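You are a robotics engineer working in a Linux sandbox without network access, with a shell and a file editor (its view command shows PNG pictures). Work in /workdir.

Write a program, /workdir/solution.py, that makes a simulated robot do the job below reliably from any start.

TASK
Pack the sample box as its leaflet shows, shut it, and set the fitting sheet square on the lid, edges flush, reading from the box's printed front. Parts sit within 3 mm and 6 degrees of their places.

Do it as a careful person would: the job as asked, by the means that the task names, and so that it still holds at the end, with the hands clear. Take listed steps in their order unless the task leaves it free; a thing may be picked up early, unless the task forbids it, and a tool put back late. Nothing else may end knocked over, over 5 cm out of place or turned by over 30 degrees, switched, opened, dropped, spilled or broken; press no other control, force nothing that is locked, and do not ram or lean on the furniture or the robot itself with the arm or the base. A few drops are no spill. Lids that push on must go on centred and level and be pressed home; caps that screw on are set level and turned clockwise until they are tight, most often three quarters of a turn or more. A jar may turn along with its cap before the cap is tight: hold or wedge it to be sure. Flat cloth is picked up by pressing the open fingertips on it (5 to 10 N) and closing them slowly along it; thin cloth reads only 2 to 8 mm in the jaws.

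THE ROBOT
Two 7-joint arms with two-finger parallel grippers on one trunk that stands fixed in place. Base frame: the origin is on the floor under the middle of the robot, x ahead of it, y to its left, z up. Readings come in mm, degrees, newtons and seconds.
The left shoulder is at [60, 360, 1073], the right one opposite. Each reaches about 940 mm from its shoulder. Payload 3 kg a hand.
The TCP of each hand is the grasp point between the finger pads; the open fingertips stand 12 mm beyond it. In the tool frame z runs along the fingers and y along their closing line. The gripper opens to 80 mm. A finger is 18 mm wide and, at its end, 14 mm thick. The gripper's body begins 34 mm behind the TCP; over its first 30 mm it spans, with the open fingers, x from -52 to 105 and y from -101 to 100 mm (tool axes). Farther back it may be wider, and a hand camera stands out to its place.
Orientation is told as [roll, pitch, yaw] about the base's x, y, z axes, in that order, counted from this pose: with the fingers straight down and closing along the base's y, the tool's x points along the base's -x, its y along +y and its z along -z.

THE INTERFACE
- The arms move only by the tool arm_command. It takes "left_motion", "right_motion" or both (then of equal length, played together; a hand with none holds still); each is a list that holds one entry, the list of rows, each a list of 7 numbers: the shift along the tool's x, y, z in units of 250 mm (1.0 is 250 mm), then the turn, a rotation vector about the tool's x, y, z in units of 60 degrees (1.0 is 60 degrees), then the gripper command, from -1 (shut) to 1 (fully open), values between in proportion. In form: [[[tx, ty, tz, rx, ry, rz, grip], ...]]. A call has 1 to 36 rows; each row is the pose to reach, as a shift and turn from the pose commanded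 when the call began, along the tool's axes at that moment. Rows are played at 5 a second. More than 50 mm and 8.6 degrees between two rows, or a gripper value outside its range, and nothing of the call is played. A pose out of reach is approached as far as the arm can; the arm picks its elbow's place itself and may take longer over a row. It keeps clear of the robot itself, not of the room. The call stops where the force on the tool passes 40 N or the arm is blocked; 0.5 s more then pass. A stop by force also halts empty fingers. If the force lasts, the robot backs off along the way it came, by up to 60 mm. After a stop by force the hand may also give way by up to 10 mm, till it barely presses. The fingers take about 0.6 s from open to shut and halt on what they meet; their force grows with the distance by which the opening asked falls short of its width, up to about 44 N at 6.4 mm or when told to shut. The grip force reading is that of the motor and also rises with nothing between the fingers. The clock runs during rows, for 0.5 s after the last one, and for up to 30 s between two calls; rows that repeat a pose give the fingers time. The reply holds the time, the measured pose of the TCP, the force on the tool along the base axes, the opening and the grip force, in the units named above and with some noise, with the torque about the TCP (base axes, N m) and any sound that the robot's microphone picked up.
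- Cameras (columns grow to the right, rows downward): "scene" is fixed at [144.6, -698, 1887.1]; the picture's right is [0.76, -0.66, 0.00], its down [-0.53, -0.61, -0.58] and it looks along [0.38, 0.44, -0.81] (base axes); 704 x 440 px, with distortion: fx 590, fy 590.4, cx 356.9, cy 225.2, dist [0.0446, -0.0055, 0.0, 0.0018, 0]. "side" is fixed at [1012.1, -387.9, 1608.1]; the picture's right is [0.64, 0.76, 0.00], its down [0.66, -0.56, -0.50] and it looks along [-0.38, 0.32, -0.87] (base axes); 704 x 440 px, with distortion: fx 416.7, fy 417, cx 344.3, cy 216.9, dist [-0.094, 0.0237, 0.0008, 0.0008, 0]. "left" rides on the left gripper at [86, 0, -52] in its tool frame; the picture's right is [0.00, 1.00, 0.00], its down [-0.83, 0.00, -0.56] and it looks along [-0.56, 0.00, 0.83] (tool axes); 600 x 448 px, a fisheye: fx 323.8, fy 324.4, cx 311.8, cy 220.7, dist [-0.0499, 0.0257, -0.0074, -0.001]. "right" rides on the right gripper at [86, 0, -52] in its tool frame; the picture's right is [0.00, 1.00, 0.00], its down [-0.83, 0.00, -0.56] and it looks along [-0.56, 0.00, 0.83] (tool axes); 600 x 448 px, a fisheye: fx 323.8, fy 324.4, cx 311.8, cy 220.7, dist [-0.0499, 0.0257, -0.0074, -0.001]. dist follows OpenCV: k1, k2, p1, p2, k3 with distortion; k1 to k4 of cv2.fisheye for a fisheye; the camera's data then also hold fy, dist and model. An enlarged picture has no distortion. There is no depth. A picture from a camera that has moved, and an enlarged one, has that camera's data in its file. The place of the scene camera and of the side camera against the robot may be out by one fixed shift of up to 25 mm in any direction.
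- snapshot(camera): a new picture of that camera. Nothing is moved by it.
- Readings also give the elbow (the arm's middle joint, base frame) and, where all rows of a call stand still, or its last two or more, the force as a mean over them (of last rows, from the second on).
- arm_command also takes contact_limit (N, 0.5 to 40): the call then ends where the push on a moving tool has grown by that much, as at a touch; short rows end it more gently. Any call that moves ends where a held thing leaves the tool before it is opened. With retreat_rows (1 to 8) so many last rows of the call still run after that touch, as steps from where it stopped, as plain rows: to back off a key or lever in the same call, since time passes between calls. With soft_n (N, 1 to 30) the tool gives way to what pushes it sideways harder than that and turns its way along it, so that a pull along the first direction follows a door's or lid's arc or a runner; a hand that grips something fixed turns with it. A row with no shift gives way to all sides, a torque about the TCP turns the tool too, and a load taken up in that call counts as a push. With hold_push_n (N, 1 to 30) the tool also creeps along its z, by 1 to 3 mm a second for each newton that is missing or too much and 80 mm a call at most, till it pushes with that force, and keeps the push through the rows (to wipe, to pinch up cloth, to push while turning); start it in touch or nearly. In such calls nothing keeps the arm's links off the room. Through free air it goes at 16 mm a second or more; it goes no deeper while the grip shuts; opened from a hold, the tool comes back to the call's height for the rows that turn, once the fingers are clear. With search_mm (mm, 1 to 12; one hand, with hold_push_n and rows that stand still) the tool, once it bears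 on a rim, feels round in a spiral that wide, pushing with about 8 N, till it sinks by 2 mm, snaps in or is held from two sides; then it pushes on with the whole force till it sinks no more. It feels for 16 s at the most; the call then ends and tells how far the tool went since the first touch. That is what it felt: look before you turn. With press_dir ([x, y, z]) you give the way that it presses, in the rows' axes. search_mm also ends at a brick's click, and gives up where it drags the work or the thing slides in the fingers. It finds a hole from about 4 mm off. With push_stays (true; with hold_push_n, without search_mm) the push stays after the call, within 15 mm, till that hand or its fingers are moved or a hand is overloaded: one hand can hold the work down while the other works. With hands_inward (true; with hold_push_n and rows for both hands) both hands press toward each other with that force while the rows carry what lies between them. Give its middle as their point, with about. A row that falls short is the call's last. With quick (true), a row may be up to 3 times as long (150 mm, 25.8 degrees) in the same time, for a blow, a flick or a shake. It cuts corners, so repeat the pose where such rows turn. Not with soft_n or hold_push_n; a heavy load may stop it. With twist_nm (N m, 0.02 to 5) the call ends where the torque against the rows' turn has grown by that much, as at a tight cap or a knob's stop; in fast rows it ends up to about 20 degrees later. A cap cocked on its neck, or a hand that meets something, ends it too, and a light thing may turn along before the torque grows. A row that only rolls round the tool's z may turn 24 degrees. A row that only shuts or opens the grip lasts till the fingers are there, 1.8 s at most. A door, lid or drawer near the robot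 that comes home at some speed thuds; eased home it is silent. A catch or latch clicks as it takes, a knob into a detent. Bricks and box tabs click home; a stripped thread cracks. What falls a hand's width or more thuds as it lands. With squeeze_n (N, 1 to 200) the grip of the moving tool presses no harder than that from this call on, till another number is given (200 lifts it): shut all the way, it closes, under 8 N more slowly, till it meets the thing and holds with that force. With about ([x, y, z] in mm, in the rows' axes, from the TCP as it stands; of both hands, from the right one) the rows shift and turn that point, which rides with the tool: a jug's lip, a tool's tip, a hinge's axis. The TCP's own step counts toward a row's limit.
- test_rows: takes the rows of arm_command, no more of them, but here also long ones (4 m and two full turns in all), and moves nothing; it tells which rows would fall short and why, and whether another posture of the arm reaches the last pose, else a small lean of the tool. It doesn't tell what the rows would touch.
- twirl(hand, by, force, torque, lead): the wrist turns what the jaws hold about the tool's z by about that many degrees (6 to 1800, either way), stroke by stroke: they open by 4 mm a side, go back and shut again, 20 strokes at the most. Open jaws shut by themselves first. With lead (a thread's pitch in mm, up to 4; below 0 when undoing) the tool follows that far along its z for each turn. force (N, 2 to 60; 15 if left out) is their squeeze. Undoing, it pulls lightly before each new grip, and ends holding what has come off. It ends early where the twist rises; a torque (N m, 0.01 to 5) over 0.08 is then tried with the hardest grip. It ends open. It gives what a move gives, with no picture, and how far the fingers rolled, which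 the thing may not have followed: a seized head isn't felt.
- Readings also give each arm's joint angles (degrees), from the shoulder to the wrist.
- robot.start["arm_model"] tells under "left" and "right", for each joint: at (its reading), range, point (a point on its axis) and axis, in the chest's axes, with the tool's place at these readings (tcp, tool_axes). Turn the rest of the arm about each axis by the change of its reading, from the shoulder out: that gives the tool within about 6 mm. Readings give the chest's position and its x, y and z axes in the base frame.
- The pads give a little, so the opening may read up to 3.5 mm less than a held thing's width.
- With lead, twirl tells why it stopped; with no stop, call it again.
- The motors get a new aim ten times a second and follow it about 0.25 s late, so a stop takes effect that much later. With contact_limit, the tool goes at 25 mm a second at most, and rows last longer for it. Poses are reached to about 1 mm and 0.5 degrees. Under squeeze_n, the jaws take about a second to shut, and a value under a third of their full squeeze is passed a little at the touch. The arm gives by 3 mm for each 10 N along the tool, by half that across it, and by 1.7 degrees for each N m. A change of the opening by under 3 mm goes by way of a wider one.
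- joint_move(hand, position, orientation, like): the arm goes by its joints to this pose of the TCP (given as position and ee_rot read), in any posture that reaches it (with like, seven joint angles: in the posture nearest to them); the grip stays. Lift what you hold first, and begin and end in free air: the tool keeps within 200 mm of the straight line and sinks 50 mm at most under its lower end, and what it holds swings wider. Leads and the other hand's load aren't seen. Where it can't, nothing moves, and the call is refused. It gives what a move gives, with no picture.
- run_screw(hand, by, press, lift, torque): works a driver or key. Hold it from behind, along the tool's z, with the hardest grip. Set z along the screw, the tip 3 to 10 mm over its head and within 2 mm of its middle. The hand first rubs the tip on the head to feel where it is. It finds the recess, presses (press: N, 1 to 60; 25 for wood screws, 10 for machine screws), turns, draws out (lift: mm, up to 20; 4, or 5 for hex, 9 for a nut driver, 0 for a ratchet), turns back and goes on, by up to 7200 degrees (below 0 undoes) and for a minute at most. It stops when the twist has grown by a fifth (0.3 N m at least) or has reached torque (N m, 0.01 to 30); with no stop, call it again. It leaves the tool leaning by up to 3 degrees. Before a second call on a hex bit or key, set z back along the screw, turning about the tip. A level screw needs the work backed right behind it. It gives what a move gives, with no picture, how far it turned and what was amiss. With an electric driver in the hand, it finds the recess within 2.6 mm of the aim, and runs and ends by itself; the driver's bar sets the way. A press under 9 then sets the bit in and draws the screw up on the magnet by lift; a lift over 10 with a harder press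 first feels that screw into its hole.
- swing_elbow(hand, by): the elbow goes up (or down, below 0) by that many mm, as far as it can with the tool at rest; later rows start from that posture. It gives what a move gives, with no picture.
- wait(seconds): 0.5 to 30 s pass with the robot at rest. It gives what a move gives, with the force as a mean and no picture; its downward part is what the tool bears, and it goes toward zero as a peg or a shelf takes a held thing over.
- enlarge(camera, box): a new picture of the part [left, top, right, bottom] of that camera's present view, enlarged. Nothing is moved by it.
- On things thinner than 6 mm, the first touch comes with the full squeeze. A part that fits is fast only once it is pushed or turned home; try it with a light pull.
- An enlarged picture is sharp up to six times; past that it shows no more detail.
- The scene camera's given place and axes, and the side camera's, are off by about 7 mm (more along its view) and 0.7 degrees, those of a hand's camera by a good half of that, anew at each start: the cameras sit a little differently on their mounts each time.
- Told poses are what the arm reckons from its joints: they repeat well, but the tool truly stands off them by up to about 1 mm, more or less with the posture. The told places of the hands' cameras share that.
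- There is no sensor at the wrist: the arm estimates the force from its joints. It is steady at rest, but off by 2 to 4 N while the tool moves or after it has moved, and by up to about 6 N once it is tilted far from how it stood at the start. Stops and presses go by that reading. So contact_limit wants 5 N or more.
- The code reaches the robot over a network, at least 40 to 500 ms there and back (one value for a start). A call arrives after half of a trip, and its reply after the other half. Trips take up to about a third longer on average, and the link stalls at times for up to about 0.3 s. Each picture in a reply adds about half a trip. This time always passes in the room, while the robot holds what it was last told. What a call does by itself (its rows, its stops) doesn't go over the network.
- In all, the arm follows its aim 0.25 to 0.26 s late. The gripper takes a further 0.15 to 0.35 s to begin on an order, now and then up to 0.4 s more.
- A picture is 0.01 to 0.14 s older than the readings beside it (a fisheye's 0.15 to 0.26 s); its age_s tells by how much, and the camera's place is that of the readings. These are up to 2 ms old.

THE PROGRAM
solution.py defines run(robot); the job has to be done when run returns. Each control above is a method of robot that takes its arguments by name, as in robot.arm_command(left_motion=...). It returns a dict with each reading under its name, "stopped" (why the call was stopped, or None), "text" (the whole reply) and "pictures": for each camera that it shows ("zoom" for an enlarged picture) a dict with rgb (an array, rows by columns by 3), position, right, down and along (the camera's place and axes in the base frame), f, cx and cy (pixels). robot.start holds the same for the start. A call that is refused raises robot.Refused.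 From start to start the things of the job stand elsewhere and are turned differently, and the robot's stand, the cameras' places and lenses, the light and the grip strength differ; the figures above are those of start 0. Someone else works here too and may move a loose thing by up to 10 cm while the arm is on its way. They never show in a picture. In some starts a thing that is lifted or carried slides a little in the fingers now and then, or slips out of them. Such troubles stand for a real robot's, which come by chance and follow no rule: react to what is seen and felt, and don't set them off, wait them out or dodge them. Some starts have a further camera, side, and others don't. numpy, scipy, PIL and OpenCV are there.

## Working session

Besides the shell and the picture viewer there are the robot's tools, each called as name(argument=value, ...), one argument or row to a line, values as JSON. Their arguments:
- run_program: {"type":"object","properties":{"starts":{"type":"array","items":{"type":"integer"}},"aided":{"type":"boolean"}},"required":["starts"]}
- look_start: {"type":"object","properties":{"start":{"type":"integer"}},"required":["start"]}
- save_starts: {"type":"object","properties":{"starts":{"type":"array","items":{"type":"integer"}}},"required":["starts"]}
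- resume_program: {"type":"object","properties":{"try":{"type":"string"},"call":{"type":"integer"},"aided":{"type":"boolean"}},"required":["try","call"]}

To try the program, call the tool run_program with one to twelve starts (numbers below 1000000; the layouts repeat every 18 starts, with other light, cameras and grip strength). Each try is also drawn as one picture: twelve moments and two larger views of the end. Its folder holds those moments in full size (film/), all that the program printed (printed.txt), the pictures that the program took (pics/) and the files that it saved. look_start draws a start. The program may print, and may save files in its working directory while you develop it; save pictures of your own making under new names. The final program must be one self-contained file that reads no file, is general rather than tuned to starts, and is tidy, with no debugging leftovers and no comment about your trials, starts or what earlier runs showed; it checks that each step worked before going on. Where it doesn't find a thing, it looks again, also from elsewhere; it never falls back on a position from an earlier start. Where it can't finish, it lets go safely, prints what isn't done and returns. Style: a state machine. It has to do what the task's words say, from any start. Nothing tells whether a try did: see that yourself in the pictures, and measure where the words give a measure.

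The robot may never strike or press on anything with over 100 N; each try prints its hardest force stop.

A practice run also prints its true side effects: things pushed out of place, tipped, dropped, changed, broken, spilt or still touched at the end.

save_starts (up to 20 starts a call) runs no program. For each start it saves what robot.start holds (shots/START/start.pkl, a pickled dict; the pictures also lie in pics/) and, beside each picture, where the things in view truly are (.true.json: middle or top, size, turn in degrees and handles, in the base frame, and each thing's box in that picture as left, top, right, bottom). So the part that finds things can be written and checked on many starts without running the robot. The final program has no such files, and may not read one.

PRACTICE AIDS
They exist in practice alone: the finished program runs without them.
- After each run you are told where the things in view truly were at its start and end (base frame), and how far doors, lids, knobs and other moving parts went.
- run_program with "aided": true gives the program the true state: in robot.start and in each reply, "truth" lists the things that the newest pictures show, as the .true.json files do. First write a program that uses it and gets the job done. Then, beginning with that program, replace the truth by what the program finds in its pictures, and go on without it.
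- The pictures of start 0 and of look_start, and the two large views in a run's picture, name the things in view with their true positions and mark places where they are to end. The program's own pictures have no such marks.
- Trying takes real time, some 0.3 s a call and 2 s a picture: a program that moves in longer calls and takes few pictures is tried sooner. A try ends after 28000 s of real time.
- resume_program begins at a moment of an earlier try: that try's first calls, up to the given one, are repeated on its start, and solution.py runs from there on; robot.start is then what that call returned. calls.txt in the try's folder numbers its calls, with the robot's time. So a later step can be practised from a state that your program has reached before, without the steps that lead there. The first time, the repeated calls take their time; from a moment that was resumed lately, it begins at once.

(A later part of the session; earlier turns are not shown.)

run_program(
  starts=[225,226,227,228,229,230,231,232,233,234,235,236],
  aided=true,
)

```text
start 225: the program ran to its end; ended at 526 s after 288 calls; force stops 0; side effects: none; picture: runs/061_start225/film.png
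truly, at the start (base frame, mm): white sample box middle [566.0, 49.0, 759.0], turned -98.0 degrees; sample rail middle [793.0, -226.0, 740.0], turned 123.0 degrees; large show block middle [582.0, -233.0, 743.0], turned -129.0 degrees; medium show block middle [499.0, -233.0, 741.0], turned -157.0 degrees; small show block middle [770.0, -46.0, 740.0], turned -33.0 degrees; yellow grease pot middle [685.0, -278.0, 744.0], turned 114.0 degrees; white cap pot middle [488.0, -102.0, 743.0], turned 99.0 degrees; orange seal pack middle [643.0, -113.0, 742.0], turned -64.0 degrees; fitting sheet middle [680.0, 290.0, 765.0], turned 17.0 degrees; blue camera head middle [572.0, -338.0, 779.0], turned -90.0 degrees; sheet rest middle [680.0, 290.0, 747.0], turned -67.0 degrees; green magnet head middle [634.0, -338.0, 781.0], turned -90.0 degrees; red probe head middle [696.0, -338.0, 775.0], turned -90.0 degrees; tool block middle [665.0, -338.0, 763.0], turned -90.0 degrees; yellow nozzle head middle [758.0, -338.0, 776.0], turned -90.0 degrees; sample box lid middle [710.0, 29.0, 827.0], turned to 150.0 degrees (shut 0.0, open 150.0)
truly, at the end (base frame, mm): white sample box middle [569.0, 47.0, 759.0], turned -99.0 degrees; sample rail middle [615.0, 40.0, 764.0], turned 81.0 degrees; large show block middle [577.0, 105.0, 767.0], turned -98.0 degrees; medium show block middle [568.0, 35.0, 765.0], turned 82.0 degrees; small show block middle [560.0, -24.0, 764.0], turned -98.0 degrees; yellow grease pot middle [532.0, 115.0, 768.0], turned 150.0 degrees; white cap pot middle [513.0, -7.0, 767.0], turned -126.0 degrees; orange seal pack middle [520.0, 55.0, 766.0], turned 82.0 degrees; fitting sheet middle [680.0, 290.0, 765.0], turned 17.0 degrees; blue camera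 head middle [572.0, -338.0, 779.0], turned -90.0 degrees; green magnet head middle [634.0, -338.0, 781.0], turned -90.0 degrees; dock post middle [645.0, -428.0, 775.0], turned -94.0 degrees; red probe head middle [696.0, -338.0, 775.0], turned -90.0 degrees; tool block middle [665.0, -338.0, 763.0], turned -90.0 degrees
truly, parts that move: sample box lid turns from 0 (shut) to 150 (open) degrees: 150 at the start, 19.7 to 150 on the way, 150 at the end
The medium block slipped out of the fingers. | The orange pack slipped out of the fingers. | The yellow pot slipped out of the fingers. | Not done: shut the lid, set the sheet on the lid

start 226: the program ran to its end; ended at 694 s after 326 calls; force stops 0; side effects: none; picture: runs/061_start226/film.png
truly, at the start (base frame, mm): white sample box middle [596.0, -53.0, 759.0], turned -79.0 degrees; sample rail middle [791.0, -312.0, 740.0], turned -91.0 degrees; large show block middle [691.0, -271.0, 743.0], turned -142.0 degrees; medium show block middle [866.0, -290.0, 741.0], turned -96.0 degrees; small show block middle [597.0, -349.0, 740.0], turned 125.0 degrees; yellow grease pot middle [477.0, -316.0, 744.0], turned -56.0 degrees; white cap pot middle [744.0, -357.0, 743.0], turned -140.0 degrees; orange seal pack middle [585.0, -265.0, 742.0], turned -101.0 degrees; fitting sheet middle [615.0, 190.0, 765.0], turned -17.0 degrees; blue camera head middle [572.0, -438.0, 779.0], turned -90.0 degrees; green magnet head middle [634.0, -438.0, 781.0], turned -90.0 degrees; red probe head middle [696.0, -438.0, 775.0], turned -90.0 degrees; tool block middle [665.0, -438.0, 763.0], turned -90.0 degrees; sheet rest middle [615.0, 190.0, 747.0], turned -101.0 degrees; dock post middle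 [645.0, -528.0, 775.0], turned -94.0 degrees; sample box lid middle [739.0, -25.0, 827.0], turned to 150.0 degrees (shut 0.0, open 150.0)
truly, at the end (base frame, mm): white sample box middle [601.0, -51.0, 759.0], turned -79.0 degrees; sample rail middle [646.0, -43.0, 764.0], turned 101.0 degrees; large show block middle [590.0, 5.0, 767.0], turned -79.0 degrees; medium show block middle [603.0, -64.0, 765.0], turned -79.0 degrees; small show block middle [615.0, -122.0, 764.0], turned -77.0 degrees; yellow grease pot middle [543.0, 0.0, 768.0], turned 129.0 degrees; white cap pot middle [566.0, -122.0, 767.0], turned 91.0 degrees; orange seal pack middle [552.0, -61.0, 766.0], turned 101.0 degrees; fitting sheet middle [615.0, 190.0, 765.0], turned -17.0 degrees; blue camera head middle [572.0, -438.0, 779.0], turned -90.0 degrees; green magnet head middle [634.0, -438.0, 781.0], turned -90.0 degrees; red probe head middle [696.0, -438.0, 775.0], turned -90.0 degrees; dock post middle [645.0, -528.0, 775.0], turned -94.0 degrees; tool block middle [665.0, -438.0, 763.0], turned -90.0 degrees
truly, parts that move: sample box lid turns from 0 (shut) to 150 (open) degrees: 150 at the start, 150 to 150 on the way, 150 at the end
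The medium block slipped out of the fingers. | The white pot slipped out of the fingers. | The yellow pot slipped out of the fingers. | Not done: shut the lid, set the sheet on the lid

start 227: the program ran to its end; ended at 793 s after 393 calls; force stops 0; side effects: none; picture: runs/061_start227/film.png
truly, at the start (base frame, mm): white sample box middle [680.0, -100.0, 759.0], turned -90.0 degrees; sample rail middle [887.0, -326.0, 740.0], turned 106.0 degrees; large show block middle [844.0, -188.0, 743.0], turned 173.0 degrees; medium show block middle [589.0, -347.0, 741.0], turned 142.0 degrees; small show block middle [637.0, -421.0, 740.0], turned -40.0 degrees; yellow grease pot middle [747.0, -336.0, 744.0], turned -125.0 degrees; white cap pot middle [602.0, -282.0, 743.0], turned -22.0 degrees; orange seal pack middle [697.0, -260.0, 742.0], turned -13.0 degrees; fitting sheet middle [750.0, 128.0, 765.0], turned -17.0 degrees; sheet rest middle [750.0, 128.0, 747.0], turned -101.0 degrees; blue camera head middle [672.0, -488.0, 779.0], turned -90.0 degrees; sample box lid middle [825.0, -100.0, 827.0], turned to 150.0 degrees (shut 0.0, open 150.0); green magnet head middle [734.0, -488.0, 781.0], turned -90.0 degrees; red probe head middle [796.0, -488.0, 775.0], turned -90.0 degrees; red tape gun middle [809.0, 445.0, 759.0], turned 10.0 degrees; tool block middle [765.0, -488.0, 763.0], turned -90.0 degrees
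truly, at the end (base frame, mm): white sample box middle [682.0, -101.0, 759.0], turned -91.0 degrees; sample rail middle [726.0, -102.0, 764.0], turned 89.0 degrees; large show block middle [683.0, -44.0, 767.0], turned 89.0 degrees; medium show block middle [682.0, -115.0, 765.0], turned -91.0 degrees; small show block middle [680.0, -173.0, 764.0], turned -91.0 degrees; yellow grease pot middle [635.0, -40.0, 768.0], turned 10.0 degrees; white cap pot middle [633.0, -163.0, 767.0], turned 67.0 degrees; orange seal pack middle [633.0, -102.0, 766.0], turned 90.0 degrees; fitting sheet middle [750.0, 128.0, 765.0], turned -17.0 degrees; blue camera head middle [672.0, -488.0, 779.0], turned -90.0 degrees; green magnet head middle [734.0, -488.0, 781.0], turned -90.0 degrees
truly, parts that move: sample box lid turns from 0 (shut) to 150 (open) degrees: 150 at the start, 19.8 to 150 on the way, 150 at the end
The small block slipped out of the fingers. | The large block slipped out of the fingers. | The orange pack slipped out of the fingers. | Not done: shut the lid, set the sheet on the lid

start 228: the program ran to its end; ended at 671 s after 366 calls; force stops 0; side effects: none; picture: runs/061_start228/film.png
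truly, at the start (base frame, mm): white sample box middle [631.0, 101.0, 759.0], turned -91.0 degrees; sample rail middle [791.0, -196.0, 740.0], turned 8.0 degrees; large show block middle [474.0, -37.0, 743.0], turned -151.0 degrees; medium show block middle [656.0, -186.0, 741.0], turned 20.0 degrees; small show block middle [471.0, -143.0, 740.0], turned 117.0 degrees; yellow grease pot middle [643.0, -86.0, 744.0], turned -89.0 degrees; white cap pot middle [512.0, 44.0, 743.0], turned 7.0 degrees; orange seal pack middle [569.0, -101.0, 742.0], turned 142.0 degrees; fitting sheet middle [707.0, 348.0, 765.0], turned 8.0 degrees; blue camera head middle [572.0, -288.0, 779.0], turned -90.0 degrees; green magnet head middle [634.0, -288.0, 781.0], turned -90.0 degrees; red probe head middle [696.0, -288.0, 775.0], turned -90.0 degrees; sample box lid middle [777.0, 97.0, 827.0], turned to 150.0 degrees (shut 0.0, open 150.0); sheet rest middle [707.0, 348.0, 747.0], turned -76.0 degrees; tool block middle [665.0, -288.0, 763.0], turned -90.0 degrees; yellow nozzle head middle [758.0, -288.0, 776.0], turned -90.0 degrees
truly, at the end (base frame, mm): white sample box middle [634.0, 101.0, 759.0], turned -92.0 degrees; sample rail middle [680.0, 99.0, 764.0], turned 88.0 degrees; large show block middle [635.0, 159.0, 767.0], turned -92.0 degrees; medium show block middle [633.0, 87.0, 765.0], turned 88.0 degrees; small show block middle [631.0, 30.0, 764.0], turned 88.0 degrees; yellow grease pot middle [588.0, 164.0, 768.0], turned -87.0 degrees; white cap pot middle [584.0, 40.0, 767.0], turned 7.0 degrees; orange seal pack middle [585.0, 102.0, 766.0], turned -92.0 degrees; fitting sheet middle [707.0, 348.0, 765.0], turned 8.0 degrees; blue camera head middle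 [572.0, -288.0, 779.0], turned -90.0 degrees; green magnet head middle [634.0, -288.0, 781.0], turned -90.0 degrees; dock post middle [645.0, -378.0, 775.0], turned -94.0 degrees; red probe head middle [696.0, -288.0, 775.0], turned -90.0 degrees; dock beam middle [560.0, -598.0, 747.0], turned -90.0 degrees; tool block middle [665.0, -288.0, 763.0], turned -90.0 degrees; beam rest middle [560.0, -598.0, 736.0], turned -90.0 degrees
truly, parts that move: sample box lid turns from 0 (shut) to 150 (open) degrees: 150 at the start, 150 to 150 on the way, 150 at the end
The medium block slipped out of the fingers. | The medium block slipped out of the fingers. | The orange pack slipped out of the fingers. | The yellow pot slipped out of the fingers. | Not done: shut the lid, set the sheet on the lid

start 229: the program ran to its end; ended at 255 s after 88 calls; force stops 0; side effects: none; picture: runs/061_start229/film.png
truly, at the start (base frame, mm): white sample box middle [607.0, 49.0, 759.0], turned -90.0 degrees; sample rail middle [881.0, -265.0, 740.0], turned 42.0 degrees; large show block middle [484.0, -164.0, 743.0], turned 172.0 degrees; medium show block middle [587.0, -228.0, 741.0], turned 165.0 degrees; small show block middle [608.0, -138.0, 740.0], turned -72.0 degrees; yellow grease pot middle [755.0, -26.0, 744.0], turned -23.0 degrees; white cap pot middle [775.0, -193.0, 743.0], turned -119.0 degrees; orange seal pack middle [488.0, -4.0, 742.0], turned -60.0 degrees; fitting sheet middle [705.0, 288.0, 765.0], turned 10.0 degrees; blue camera head middle [572.0, -338.0, 779.0], turned -90.0 degrees; green magnet head middle [634.0, -338.0, 781.0], turned -90.0 degrees; red probe head middle [696.0, -338.0, 775.0], turned -90.0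 degrees; tool block middle [665.0, -338.0, 763.0], turned -90.0 degrees; dock post middle [645.0, -428.0, 775.0], turned -94.0 degrees; yellow nozzle head middle [758.0, -338.0, 776.0], turned -90.0 degrees; sheet rest middle [705.0, 288.0, 747.0], turned -74.0 degrees
truly, at the end (base frame, mm): white sample box middle [608.0, 48.0, 759.0], turned -90.0 degrees; sample rail middle [493.0, 182.0, 773.0], turned 150.0 degrees; large show block middle [484.0, -164.0, 743.0], turned 172.0 degrees; medium show block middle [587.0, -228.0, 741.0], turned 165.0 degrees; small show block middle [608.0, -138.0, 740.0], turned -72.0 degrees; yellow grease pot middle [755.0, -26.0, 744.0], turned -23.0 degrees; white cap pot middle [775.0, -193.0, 743.0], turned -119.0 degrees; orange seal pack middle [488.0, -4.0, 742.0], turned -60.0 degrees; fitting sheet middle [705.0, 288.0, 765.0], turned 10.0 degrees; blue camera head middle [572.0, -338.0, 779.0], turned -90.0 degrees; green magnet head middle [634.0, -338.0, 781.0], turned -90.0 degrees; dock post middle [645.0, -428.0, 775.0], turned -94.0 degrees; red probe head middle [696.0, -338.0, 775.0], turned -90.0 degrees; tool block middle [665.0, -338.0, 763.0], turned -90.0 degrees
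truly, parts that move: sample box lid turns from 0 (shut) to 150 (open) degrees: 150 at the start, 150 to 150 on the way, 150 at the end
The rail slipped out of the fingers. | Stopped: could not find the rail where a hand can take it | Not done: pack the rail, pack the small block, pack the medium block, pack the large block, pack the white pot

start 230: the program ran to its end; ended at 1353 s after 553 calls; force stops 0; side effects: none; picture: runs/061_start230/film.png
truly, at the start (base frame, mm): white sample box middle [584.0, -34.0, 759.0], turned -88.0 degrees; sample rail middle [782.0, -248.0, 740.0], turned -90.0 degrees; large show block middle [812.0, -92.0, 743.0], turned -71.0 degrees; medium show block middle [564.0, -302.0, 741.0], turned 44.0 degrees; small show block middle [731.0, -247.0, 740.0], turned -43.0 degrees; yellow grease pot middle [723.0, -158.0, 744.0], turned -150.0 degrees; white cap pot middle [522.0, -233.0, 743.0], turned 65.0 degrees; orange seal pack middle [649.0, -242.0, 742.0], turned 27.0 degrees; fitting sheet middle [610.0, 192.0, 765.0], turned -14.0 degrees; blue camera head middle [572.0, -438.0, 779.0], turned -90.0 degrees; green magnet head middle [634.0, -438.0, 781.0], turned -90.0 degrees; red probe head middle [696.0, -438.0, 775.0], turned -90.0 degrees; tool block middle [665.0, -438.0, 763.0], turned -90.0 degrees; yellow nozzle head middle [758.0, -438.0, 776.0], turned -90.0 degrees; dock post middle [645.0, -528.0, 775.0], turned -94.0 degrees; sheet rest middle [610.0, 192.0, 747.0], turned -98.0 degrees
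truly, at the end (base frame, mm): white sample box middle [587.0, -34.0, 759.0], turned -88.0 degrees; sample rail middle [635.0, -33.0, 764.0], turned 92.0 degrees; large show block middle [586.0, 23.0, 767.0], turned -88.0 degrees; medium show block middle [588.0, -47.0, 765.0], turned -88.0 degrees; small show block middle [590.0, -106.0, 764.0], turned -88.0 degrees; yellow grease pot middle [538.0, 26.0, 768.0], turned -46.0 degrees; white cap pot middle [542.0, -98.0, 767.0], turned -175.0 degrees; orange seal pack middle [538.0, -36.0, 766.0], turned -88.0 degrees; fitting sheet middle [610.0, 192.0, 765.0], turned -14.0 degrees; blue camera head middle [572.0, -438.0, 779.0], turned -90.0 degrees; green magnet head middle [634.0, -438.0, 781.0], turned -90.0 degrees; red probe head middle [696.0, -438.0, 775.0], turned -90.0 degrees; dock post middle [645.0, -528.0, 775.0], turned -94.0 degrees; tool block middle [665.0, -438.0, 763.0], turned -90.0 degrees
truly, parts that move: sample box lid turns from 0 (shut) to 150 (open) degrees: 150 at the start, 20.1 to 150 on the way, 150 at the end
The rail slipped out of the fingers. | The medium block slipped out of the fingers. | The large block slipped out of the fingers. | The orange pack slipped out of the fingers. | The orange pack slipped out of the fingers. | Not done: shut the lid, set the sheet on the lid

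start 231: the program ran to its end; ended at 1133 s after 536 calls; force stops 0; side effects: none; picture: runs/061_start231/film.png
truly, at the start (base frame, mm): white sample box middle [619.0, 59.0, 759.0], turned -85.0 degrees; sample rail middle [856.0, -119.0, 740.0], turned 132.0 degrees; large show block middle [749.0, -127.0, 743.0], turned -24.0 degrees; medium show block middle [723.0, -239.0, 741.0], turned 56.0 degrees; small show block middle [603.0, -197.0, 740.0], turned 15.0 degrees; yellow grease pot middle [815.0, 54.0, 744.0], turned -7.0 degrees; white cap pot middle [798.0, -233.0, 743.0], turned -112.0 degrees; orange seal pack middle [648.0, -113.0, 742.0], turned 77.0 degrees; fitting sheet middle [715.0, 272.0, 765.0], turned -2.0 degrees; blue camera head middle [622.0, -338.0, 779.0], turned -90.0 degrees; green magnet head middle [684.0, -338.0, 781.0], turned -90.0 degrees; red probe head middle [746.0, -338.0, 775.0], turned -90.0 degrees; tool block middle [715.0, -338.0, 763.0], turned -90.0 degrees; dock post middle [695.0, -428.0, 775.0], turned -94.0 degrees; yellow nozzle head middle [808.0, -338.0, 776.0], turned -90.0 degrees; sample box lid middle [764.0, 71.0, 827.0], turned to 150.0 degrees (shut 0.0, open 150.0)
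truly, at the end (base frame, mm): white sample box middle [619.0, 55.0, 759.0], turned -86.0 degrees; sample rail middle [666.0, 58.0, 764.0], turned -85.0 degrees; large show block middle [614.0, 112.0, 767.0], turned -86.0 degrees; medium show block middle [619.0, 41.0, 765.0], turned 95.0 degrees; small show block middle [624.0, -17.0, 764.0], turned 95.0 degrees; yellow grease pot middle [567.0, 113.0, 768.0], turned 83.0 degrees; white cap pot middle [576.0, -11.0, 767.0], turned 143.0 degrees; orange seal pack middle [569.0, 51.0, 766.0], turned 95.0 degrees; fitting sheet middle [715.0, 272.0, 765.0], turned -2.0 degrees; blue camera head middle [622.0, -338.0, 779.0], turned -90.0 degrees; green magnet head middle [684.0, -338.0, 781.0], turned -90.0 degrees; dock post middle [695.0, -428.0, 775.0], turned -94.0 degrees; red probe head middle [746.0, -338.0, 775.0], turned -90.0 degrees
truly, parts that move: sample box lid turns from 0 (shut) to 150 (open) degrees: 150 at the start, 20.5 to 150 on the way, 150 at the end
The rail slipped out of the fingers. | The rail slipped out of the fingers. | The medium block slipped out of the fingers. | The large block slipped out of the fingers. | Not done: shut the lid, set the sheet on the lid

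start 232: the program ran to its end; ended at 693 s after 357 calls; force stops 0; side effects: none; picture: runs/061_start232/film.png
truly, at the start (base frame, mm): white sample box middle [628.0, 15.0, 759.0], turned -96.0 degrees; sample rail middle [800.0, -106.0, 740.0], turned 42.0 degrees; large show block middle [482.0, -113.0, 743.0], turned -72.0 degrees; medium show block middle [507.0, -232.0, 741.0], turned 86.0 degrees; small show block middle [639.0, -166.0, 740.0], turned 56.0 degrees; yellow grease pot middle [651.0, -301.0, 744.0], turned -163.0 degrees; white cap pot middle [813.0, -263.0, 743.0], turned 27.0 degrees; orange seal pack middle [561.0, -198.0, 742.0], turned -105.0 degrees; fitting sheet middle [680.0, 250.0, 765.0], turned -11.0 degrees; blue camera head middle [572.0, -388.0, 779.0], turned -90.0 degrees; green magnet head middle [634.0, -388.0, 781.0], turned -90.0 degrees; red probe head middle [696.0, -388.0, 775.0], turned -90.0 degrees; tool block middle [665.0, -388.0, 763.0], turned -90.0 degrees; dock post middle [645.0, -478.0, 775.0], turned -94.0 degrees; yellow nozzle head middle [758.0, -388.0, 776.0], turned -90.0 degrees; sheet rest middle [680.0, 250.0, 747.0], turned -95.0 degrees
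truly, at the end (base frame, mm): white sample box middle [633.0, 15.0, 759.0], turned -96.0 degrees; sample rail middle [679.0, 10.0, 764.0], turned 84.0 degrees; large show block middle [639.0, 74.0, 767.0], turned -96.0 degrees; medium show block middle [632.0, 3.0, 765.0], turned -96.0 degrees; small show block middle [626.0, -58.0, 764.0], turned 85.0 degrees; yellow grease pot middle [591.0, 82.0, 768.0], turned -54.0 degrees; white cap pot middle [579.0, -42.0, 767.0], turned -164.0 degrees; orange seal pack middle [583.0, 20.0, 766.0], turned 84.0 degrees; fitting sheet middle [680.0, 250.0, 765.0], turned -11.0 degrees; blue camera head middle [572.0, -388.0, 779.0], turned -90.0 degrees; green magnet head middle [634.0, -388.0, 781.0], turned -90.0 degrees; dock post middle [645.0, -478.0, 775.0], turned -94.0 degrees; red probe head middle [696.0, -388.0, 775.0], turned -90.0 degrees; tool block middle [665.0, -388.0, 763.0], turned -90.0 degrees
truly, parts that move: sample box lid turns from 0 (shut) to 150 (open) degrees: 150 at the start, 150 to 150 on the way, 150 at the end
The white pot slipped out of the fingers. | The orange pack slipped out of the fingers. | The yellow pot slipped out of the fingers. | Not done: shut the lid, set the sheet on the lid

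start 233: the program ran to its end; ended at 1098 s after 542 calls; force stops 0; side effects: none; picture: runs/061_start233/film.png
truly, at the start (base frame, mm): white sample box middle [611.0, 85.0, 759.0], turned -88.0 degrees; sample rail middle [787.0, 5.0, 740.0], turned 20.0 degrees; large show block middle [486.0, 14.0, 743.0], turned 82.0 degrees; medium show block middle [718.0, -115.0, 741.0], turned -32.0 degrees; small show block middle [621.0, -136.0, 740.0], turned 39.0 degrees; yellow grease pot middle [490.0, -92.0, 744.0], turned -91.0 degrees; white cap pot middle [497.0, -195.0, 743.0], turned -63.0 degrees; orange seal pack middle [564.0, -86.0, 742.0], turned -89.0 degrees; fitting sheet middle [716.0, 315.0, 765.0], turned 4.0 degrees; blue camera head middle [572.0, -288.0, 779.0], turned -90.0 degrees; green magnet head middle [634.0, -288.0, 781.0], turned -90.0 degrees; red probe head middle [696.0, -288.0, 775.0], turned -90.0 degrees; tool block middle [665.0, -288.0, 763.0], turned -90.0 degrees; dock post middle [645.0, -378.0, 775.0], turned -94.0 degrees; yellow nozzle head middle [758.0, -288.0, 776.0], turned -90.0 degrees; dock post middle [745.0, -378.0, 775.0], turned -85.0 degrees
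truly, at the end (base frame, mm): white sample box middle [615.0, 80.0, 759.0], turned -90.0 degrees; sample rail middle [662.0, 80.0, 764.0], turned -90.0 degrees; large show block middle [616.0, 137.0, 767.0], turned 90.0 degrees; medium show block middle [615.0, 68.0, 765.0], turned -90.0 degrees; small show block middle [616.0, 7.0, 764.0], turned 90.0 degrees; yellow grease pot middle [568.0, 143.0, 768.0], turned 14.0 degrees; white cap pot middle [568.0, 18.0, 767.0], turned 72.0 degrees; orange seal pack middle [566.0, 80.0, 766.0], turned 90.0 degrees; fitting sheet middle [716.0, 315.0, 765.0], turned 4.0 degrees; blue camera head middle [572.0, -288.0, 779.0], turned -90.0 degrees; green magnet head middle [634.0, -288.0, 781.0], turned -90.0 degrees; dock post middle [645.0, -378.0, 775.0], turned -94.0 degrees; red probe head middle [696.0, -288.0, 775.0], turned -90.0 degrees; dock beam middle [560.0, -598.0, 747.0], turned -90.0 degrees; tool block middle [665.0, -288.0, 763.0], turned -90.0 degrees; beam rest middle [560.0, -598.0, 736.0], turned -90.0 degrees
truly, parts that move: sample box lid turns from 0 (shut) to 150 (open) degrees: 150 at the start, 20.6 to 150 on the way, 150 at the end
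The rail slipped out of the fingers. | The white pot slipped out of the fingers. | The orange pack slipped out of the fingers. | Not done: shut the lid, set the sheet on the lid

start 234: the program ran to its end; ended at 535 s after 331 calls; force stops 0; side effects: none; picture: runs/061_start234/film.png
truly, at the start (base frame, mm): white sample box middle [624.0, -48.0, 759.0], turned -92.0 degrees; sample rail middle [833.0, -325.0, 740.0], turned 9.0 degrees; large show block middle [724.0, -248.0, 743.0], turned -82.0 degrees; medium show block middle [773.0, -163.0, 741.0], turned -173.0 degrees; small show block middle [485.0, -372.0, 740.0], turned 119.0 degrees; yellow grease pot middle [658.0, -205.0, 744.0], turned -100.0 degrees; white cap pot middle [721.0, -343.0, 743.0], turned -163.0 degrees; orange seal pack middle [568.0, -279.0, 742.0], turned -103.0 degrees; fitting sheet middle [582.0, 154.0, 765.0], turned 1.0 degrees; blue camera head middle [572.0, -438.0, 779.0], turned -90.0 degrees; sheet rest middle [582.0, 154.0, 747.0], turned -83.0 degrees; green magnet head middle [634.0, -438.0, 781.0], turned -90.0 degrees; red probe head middle [696.0, -438.0, 775.0], turned -90.0 degrees; dock post middle [645.0, -528.0, 775.0], turned -94.0 degrees; tool block middle [665.0, -438.0, 763.0], turned -90.0 degrees; sample box lid middle [770.0, -53.0, 827.0], turned to 150.0 degrees (shut 0.0, open 150.0)
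truly, at the end (base frame, mm): white sample box middle [627.0, -50.0, 759.0], turned -93.0 degrees; sample rail middle [674.0, -52.0, 764.0], turned 88.0 degrees; large show block middle [630.0, 8.0, 767.0], turned -92.0 degrees; medium show block middle [627.0, -62.0, 765.0], turned -93.0 degrees; small show block middle [624.0, -121.0, 764.0], turned -93.0 degrees; yellow grease pot middle [582.0, 14.0, 768.0], turned 5.0 degrees; white cap pot middle [577.0, -109.0, 767.0], turned 49.0 degrees; orange seal pack middle [578.0, -48.0, 766.0], turned 87.0 degrees; fitting sheet middle [582.0, 154.0, 765.0], turned 1.0 degrees; blue camera head middle [572.0, -438.0, 779.0], turned -90.0 degrees; green magnet head middle [634.0, -438.0, 781.0], turned -90.0 degrees; red probe head middle [696.0, -438.0, 775.0], turned -90.0 degrees; dock post middle [645.0, -528.0, 775.0], turned -94.0 degrees; tool block middle [665.0, -438.0, 763.0], turned -90.0 degrees
truly, parts that move: sample box lid turns from 0 (shut) to 150 (open) degrees: 150 at the start, 20.3 to 150 on the way, 150 at the end
The medium block slipped out of the fingers. | The white pot slipped out of the fingers. | The orange pack slipped out of the fingers. | Not done: shut the lid, set the sheet on the lid

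start 235: the program ran to its end; ended at 784 s after 380 calls; force stops 0; side effects: none; picture: runs/061_start235/film.png
truly, at the start (base frame, mm): white sample box middle [685.0, 89.0, 759.0], turned -100.0 degrees; sample rail middle [829.0, -166.0, 740.0], turned 175.0 degrees; large show block middle [767.0, -83.0, 743.0], turned 97.0 degrees; medium show block middle [537.0, -218.0, 741.0], turned -39.0 degrees; small show block middle [673.0, -137.0, 740.0], turned 61.0 degrees; yellow grease pot middle [536.0, -56.0, 744.0], turned 30.0 degrees; white cap pot middle [842.0, -217.0, 743.0], turned 149.0 degrees; orange seal pack middle [620.0, -107.0, 742.0], turned -91.0 degrees; fitting sheet middle [708.0, 332.0, 765.0], turned 11.0 degrees; blue camera head middle [622.0, -288.0, 779.0], turned -90.0 degrees; green magnet head middle [684.0, -288.0, 781.0], turned -90.0 degrees; sheet rest middle [708.0, 332.0, 747.0], turned -73.0 degrees; sample box lid middle [828.0, 63.0, 827.0], turned to 150.0 degrees (shut 0.0, open 150.0); red probe head middle [746.0, -288.0, 775.0], turned -90.0 degrees; tool block middle [715.0, -288.0, 763.0], turned -90.0 degrees; dock post middle [695.0, -378.0, 775.0], turned -94.0 degrees
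truly, at the end (base frame, mm): white sample box middle [689.0, 89.0, 759.0], turned -100.0 degrees; sample rail middle [733.0, 80.0, 764.0], turned -100.0 degrees; large show block middle [698.0, 145.0, 767.0], turned 80.0 degrees; medium show block middle [687.0, 76.0, 765.0], turned 80.0 degrees; small show block middle [676.0, 18.0, 764.0], turned 79.0 degrees; yellow grease pot middle [652.0, 158.0, 768.0], turned 119.0 degrees; white cap pot middle [632.0, 36.0, 767.0], turned 15.0 degrees; orange seal pack middle [640.0, 98.0, 766.0], turned 80.0 degrees; fitting sheet middle [708.0, 332.0, 765.0], turned 11.0 degrees; blue camera head middle [622.0, -288.0, 779.0], turned -90.0 degrees; green magnet head middle [684.0, -288.0, 781.0], turned -90.0 degrees; dock post middle [695.0, -378.0, 775.0], turned -94.0 degrees; dock beam middle [610.0, -598.0, 747.0], turned -90.0 degrees
truly, parts that move: sample box lid turns from 0 (shut) to 150 (open) degrees: 150 at the start, 150 to 150 on the way, 150 at the end
The rail slipped out of the fingers. | The small block slipped out of the fingers. | The medium block slipped out of the fingers. | Not done: shut the lid, set the sheet on the lid

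start 236: the program ran to its end; ended at 1370 s after 570 calls; force stops 0; side effects: none; picture: runs/061_start236/film.png
truly, at the start (base frame, mm): white sample box middle [643.0, -8.0, 759.0], turned -98.0 degrees; sample rail middle [800.0, -215.0, 740.0], turned -48.0 degrees; large show block middle [669.0, -236.0, 743.0], turned -90.0 degrees; medium show block middle [574.0, -249.0, 741.0], turned 75.0 degrees; small show block middle [673.0, -314.0, 740.0], turned -111.0 degrees; yellow grease pot middle [486.0, 23.0, 744.0], turned 130.0 degrees; white cap pot middle [467.0, -138.0, 743.0], turned -177.0 degrees; orange seal pack middle [563.0, -176.0, 742.0], turned -110.0 degrees; fitting sheet middle [708.0, 239.0, 765.0], turned -26.0 degrees; green magnet head middle [634.0, -388.0, 781.0], turned -90.0 degrees; blue camera head middle [572.0, -388.0, 779.0], turned -90.0 degrees; red probe head middle [696.0, -388.0, 775.0], turned -90.0 degrees; yellow nozzle head middle [758.0, -388.0, 776.0], turned -90.0 degrees; tool block middle [665.0, -388.0, 763.0], turned -90.0 degrees; dock post middle [645.0, -478.0, 775.0], turned -94.0 degrees; sample box lid middle [788.0, -28.0, 827.0], turned to 150.0 degrees (shut 0.0, open 150.0)
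truly, at the end (base frame, mm): white sample box middle [647.0, -9.0, 759.0], turned -97.0 degrees; sample rail middle [693.0, -15.0, 764.0], turned -97.0 degrees; large show block middle [655.0, 49.0, 767.0], turned -97.0 degrees; medium show block middle [645.0, -21.0, 765.0], turned -97.0 degrees; small show block middle [638.0, -80.0, 764.0], turned 83.0 degrees; yellow grease pot middle [607.0, 59.0, 768.0], turned -139.0 degrees; white cap pot middle [593.0, -65.0, 767.0], turned 35.0 degrees; orange seal pack middle [598.0, -2.0, 766.0], turned -97.0 degrees; fitting sheet middle [708.0, 239.0, 765.0], turned -26.0 degrees; blue camera head middle [572.0, -388.0, 779.0], turned -90.0 degrees; green magnet head middle [634.0, -388.0, 781.0], turned -90.0 degrees; dock post middle [645.0, -478.0, 775.0], turned -94.0 degrees; red probe head middle [696.0, -388.0, 775.0], turned -90.0 degrees; tool block middle [665.0, -388.0, 763.0], turned -90.0 degrees
truly, parts that move: sample box lid turns from 0 (shut) to 150 (open) degrees: 150 at the start, 150 to 150 on the way, 150 at the end
The rail slipped out of the fingers. | The small block slipped out of the fingers. | The medium block slipped out of the fingers. | The white pot slipped out of the fingers. | Not done: shut the lid, set the sheet on the lid
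```

```bash
cd /workdir; grep -v "no box\|fixtures" runs/061_start229/log.txt | sed -n 10,60p | cut -c1-190
```

```text
   find yellow pot [146. -79.  14.] v022
#22 t=35 pick rail r
#26 t=56 close_on  57 [ -0. -24.   0.] jaws 42.39954260045712 out [0. 0. 1.]
   grip 19.9
#38 t=76 dropped 
The rail slipped out of the fingers.
   doubt rail [ 785. -148.  740.] truth ([764.0, -122.0, 740.0], 32.0, 180)
#39 t=78 examine 
   settle rail [ 764. -123.  740.] z [ 0. -0. -1.] turns 2 truth ([764.0, -122.0, 740.0], 32.0, 180)
#52 t=126 pick rail r
#55 t=157 close_on  32 [ -0. -18.  -0.] jaws 29.000000000000004 out [0. 0. 1.]
   grip 19.9
   v063 held w 19.9 d [ 2.5   0.81 -2.48] [1.73 3.27 0.45] in box [-173.98 -108.16   30.05] [-156.13   89.25    5.36]
#63 t=167 set_aside rail r
   parking [-120.    135.     70.41] [-111.81   27.57  111.81] (np.float64(-28.568889757039294), array([ 1.29, 68.74,  0.  ]))
   v066 held w 19.9 d None 
   doubt rail [487. 184. 800.] truth ([493.0, 182.0, 773.0], 150.0, 30)
#71 t=184 examine 
   settle rail [619. 270. 740.] z [0. 0. 1.] turns 0 truth ([493.0, 182.0, 773.0], 150.0, 30)
#76 t=198 search rail r
   find rail [ 250. -148.   10.] v079
#79 t=216 search rail r
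   find rail [ 250. -132.   10.] v081
#81 t=224 search rail r
   find rail [ 250. -144.   10.] v083
#83 t=230 search rail r
   find rail [ 249. -143.   10.] v085
#85 t=238 search rail r
   find rail [ 250. -143.   10.] v087
#87 t=246 search rail r
Stopped: could not find the rail where a hand can take it
Not done: pack the rail, pack the small block, pack the medium block, pack the large block, pack the white pot, pack the orange pack, pack the yellow pot, shut the lid, set the sheet on the 
calls 88 time 254.6 cpu 124
```

View /workdir/runs/061_start229/film.png

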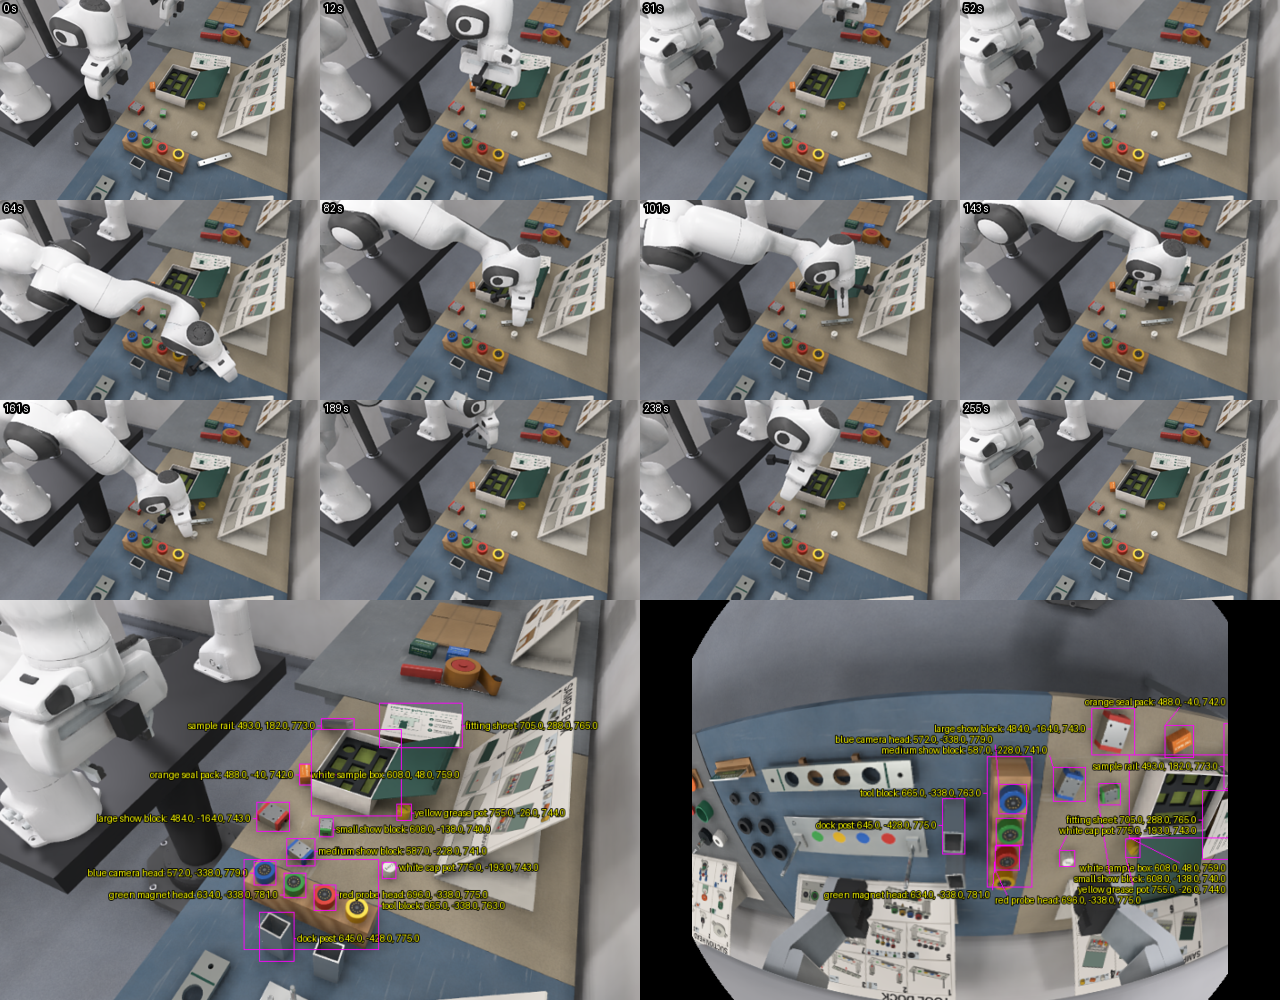

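```bash
cd /workdir && ls && wc -l src/* && cat mk.sh && grep -n "    def \|^def \|^class " src/60_job.py
```

```text
__pycache__
build.py
exp
mc
mk.sh
pics
runs
shots
solution.py
src
start0
tools
   343 src/10_base.py
   361 src/20_things.py
   302 src/30_vision.py
   425 src/40_scene.py
   380 src/50_plan.py
   719 src/60_job.py
  2530 total
cd /workdir
python3 - "$@" <<'P'
import sys,glob
parts=[open(f).read().strip('\n') for f in sorted(glob.glob('src/*.py'))]
open('build.py','w').write('\n\n\n'.join(parts)+'\n')
parts+=[open(f'exp/{n}.py').read().strip('\n') for n in sys.argv[1:]]
open('solution.py','w').write('\n\n\n'.join(parts)+'\n')
P
python3 -m py_compile solution.py
22:def scoop_pose(sheet, pivot, skew, sheet_tilt, slope, opening):
33:class Job:
36:    def __init__(self, robot):
49:    def planner(self):
52:    def laden(self, arm):
55:    def run(self):
69:    def attempt(self, what, limit):
74:    def report(self):
81:    def soar(self, arm, goal, jaws):
88:    def park(self, arm):
95:    def make_room(self, arm):
100:    def fly(self, arm, goal):
104:    def travel(self, arm, goal, jaws=None, load=()):
110:    def look(self, arm):
120:    def viewpoint(self, arm, spot, frame=None):
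124:    def look_from(self, arm, spot, frame=None):
128:    def look_into_pocket(self, part):
131:    def find_box(self):
138:    def take_stock(self, views):
145:    def missing(self):
148:    def measure_lid(self, arm):
156:    def find_sheet(self, views):
166:    def sheet_lies_at(self, height):
171:    def survey(self):
180:    def tactic(self, part, lid):
194:    def choose(self):
222:    def search(self):
233:    def examine(self):
240:        def likeliest():
261:    def check_landing(self):
272:    def take_lid(self):
284:    def lead_lid(self, to):
291:    def leave_lid(self):
297:    def lay_lid_back(self):
304:    def hold_lid(self):
312:    def open_lid(self):
320:    def shut_lid(self):
328:    def press_lid(self):
340:    def pick(self):
361:    def drag(self):
375:    def slide(self, arm, tool, motion, force):
391:    def close_on(self, grasp, tool):
410:    def load(self):
413:    def check_hold(self):
426:    def holding(self):
429:    def carry(self):
437:    def set_aside(self):
474:    def release(self, jaws, out):
481:    def pack(self):
500:    def insert(self, view):
520:    def lower(self, goal):
526:    def withdraw(self):
536:    def seated(self, part, view):
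549:    def check_pocket(self):
556:    def centre_rail(self):
574:    def inspect(self):
580:    def dropped(self):
592:    def locate_sheet(self):
601:    def scoop_sheet(self):
609:        def pose(*stage):
612:        def before(back):
633:    def lay_sheet(self):
654:    def swing_sheet(self, goal):
663:    def unscoop(self, place, pivot):
677:    def leave_sheet(self):
682:    def square_sheet(self):
704:    def let_go(self):
718:def run(robot):
```

```bash
cd /workdir && tail -60 runs/061_start229/log.txt | cut -c1-220
```

```text
dropping ['small block', 'yellow pot', 'rail']
#0 t=0 survey 
   fixtures 3
   fixtures 4
   v022 sheet [-238.49   97.4   -25.37] [ 0.    0.   99.86]
   find rail [ 271. -319.   10.] v022
   find small block [  -1. -189.   10.] v022
   find medium block [ -23. -279.   12.] v022
   find large block [-125. -215.   13.] v022
   find white pot [ 165. -245.   13.] v022
   find orange pack [-121.  -56.   12.] v022
   find yellow pot [146. -79.  14.] v022
#22 t=35 pick rail r
   v026 no box
#26 t=56 close_on  57 [ -0. -24.   0.] jaws 42.39954260045712 out [0. 0. 1.]
   grip 19.9
#38 t=76 dropped 
The rail slipped out of the fingers.
   doubt rail [ 785. -148.  740.] truth ([764.0, -122.0, 740.0], 32.0, 180)
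#39 t=78 examine 
   v041 no box
   settle rail [ 764. -123.  740.] z [ 0. -0. -1.] turns 2 truth ([764.0, -122.0, 740.0], 32.0, 180)
#52 t=126 pick rail r
#55 t=157 close_on  32 [ -0. -18.  -0.] jaws 29.000000000000004 out [0. 0. 1.]
   grip 19.9
   v063 held w 19.9 d [ 2.5   0.81 -2.48] [1.73 3.27 0.45] in box [-173.98 -108.16   30.05] [-156.13   89.25    5.36]
#63 t=167 set_aside rail r
   parking [-120.    135.     70.41] [-111.81   27.57  111.81] (np.float64(-28.568889757039294), array([ 1.29, 68.74,  0.  ]))
   v066 no box
   v066 held w 19.9 d None 
   doubt rail [487. 184. 800.] truth ([493.0, 182.0, 773.0], 150.0, 30)
#71 t=184 examine 
   settle rail [619. 270. 740.] z [0. 0. 1.] turns 0 truth ([493.0, 182.0, 773.0], 150.0, 30)
#76 t=198 search rail r
   find rail [ 250. -148.   10.] v079
#79 t=216 search rail r
   find rail [ 250. -132.   10.] v081
#81 t=224 search rail r
   find rail [ 250. -144.   10.] v083
#83 t=230 search rail r
   find rail [ 249. -143.   10.] v085
#85 t=238 search rail r
   find rail [ 250. -143.   10.] v087
#87 t=246 search rail r
Stopped: could not find the rail where a hand can take it
Not done: pack the rail, pack the small block, pack the medium block, pack the large block, pack the white pot, pack the orange pack, pack the yellow pot, shut the lid, set the sheet on the lid
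calls 88 time 254.6 cpu 124
```

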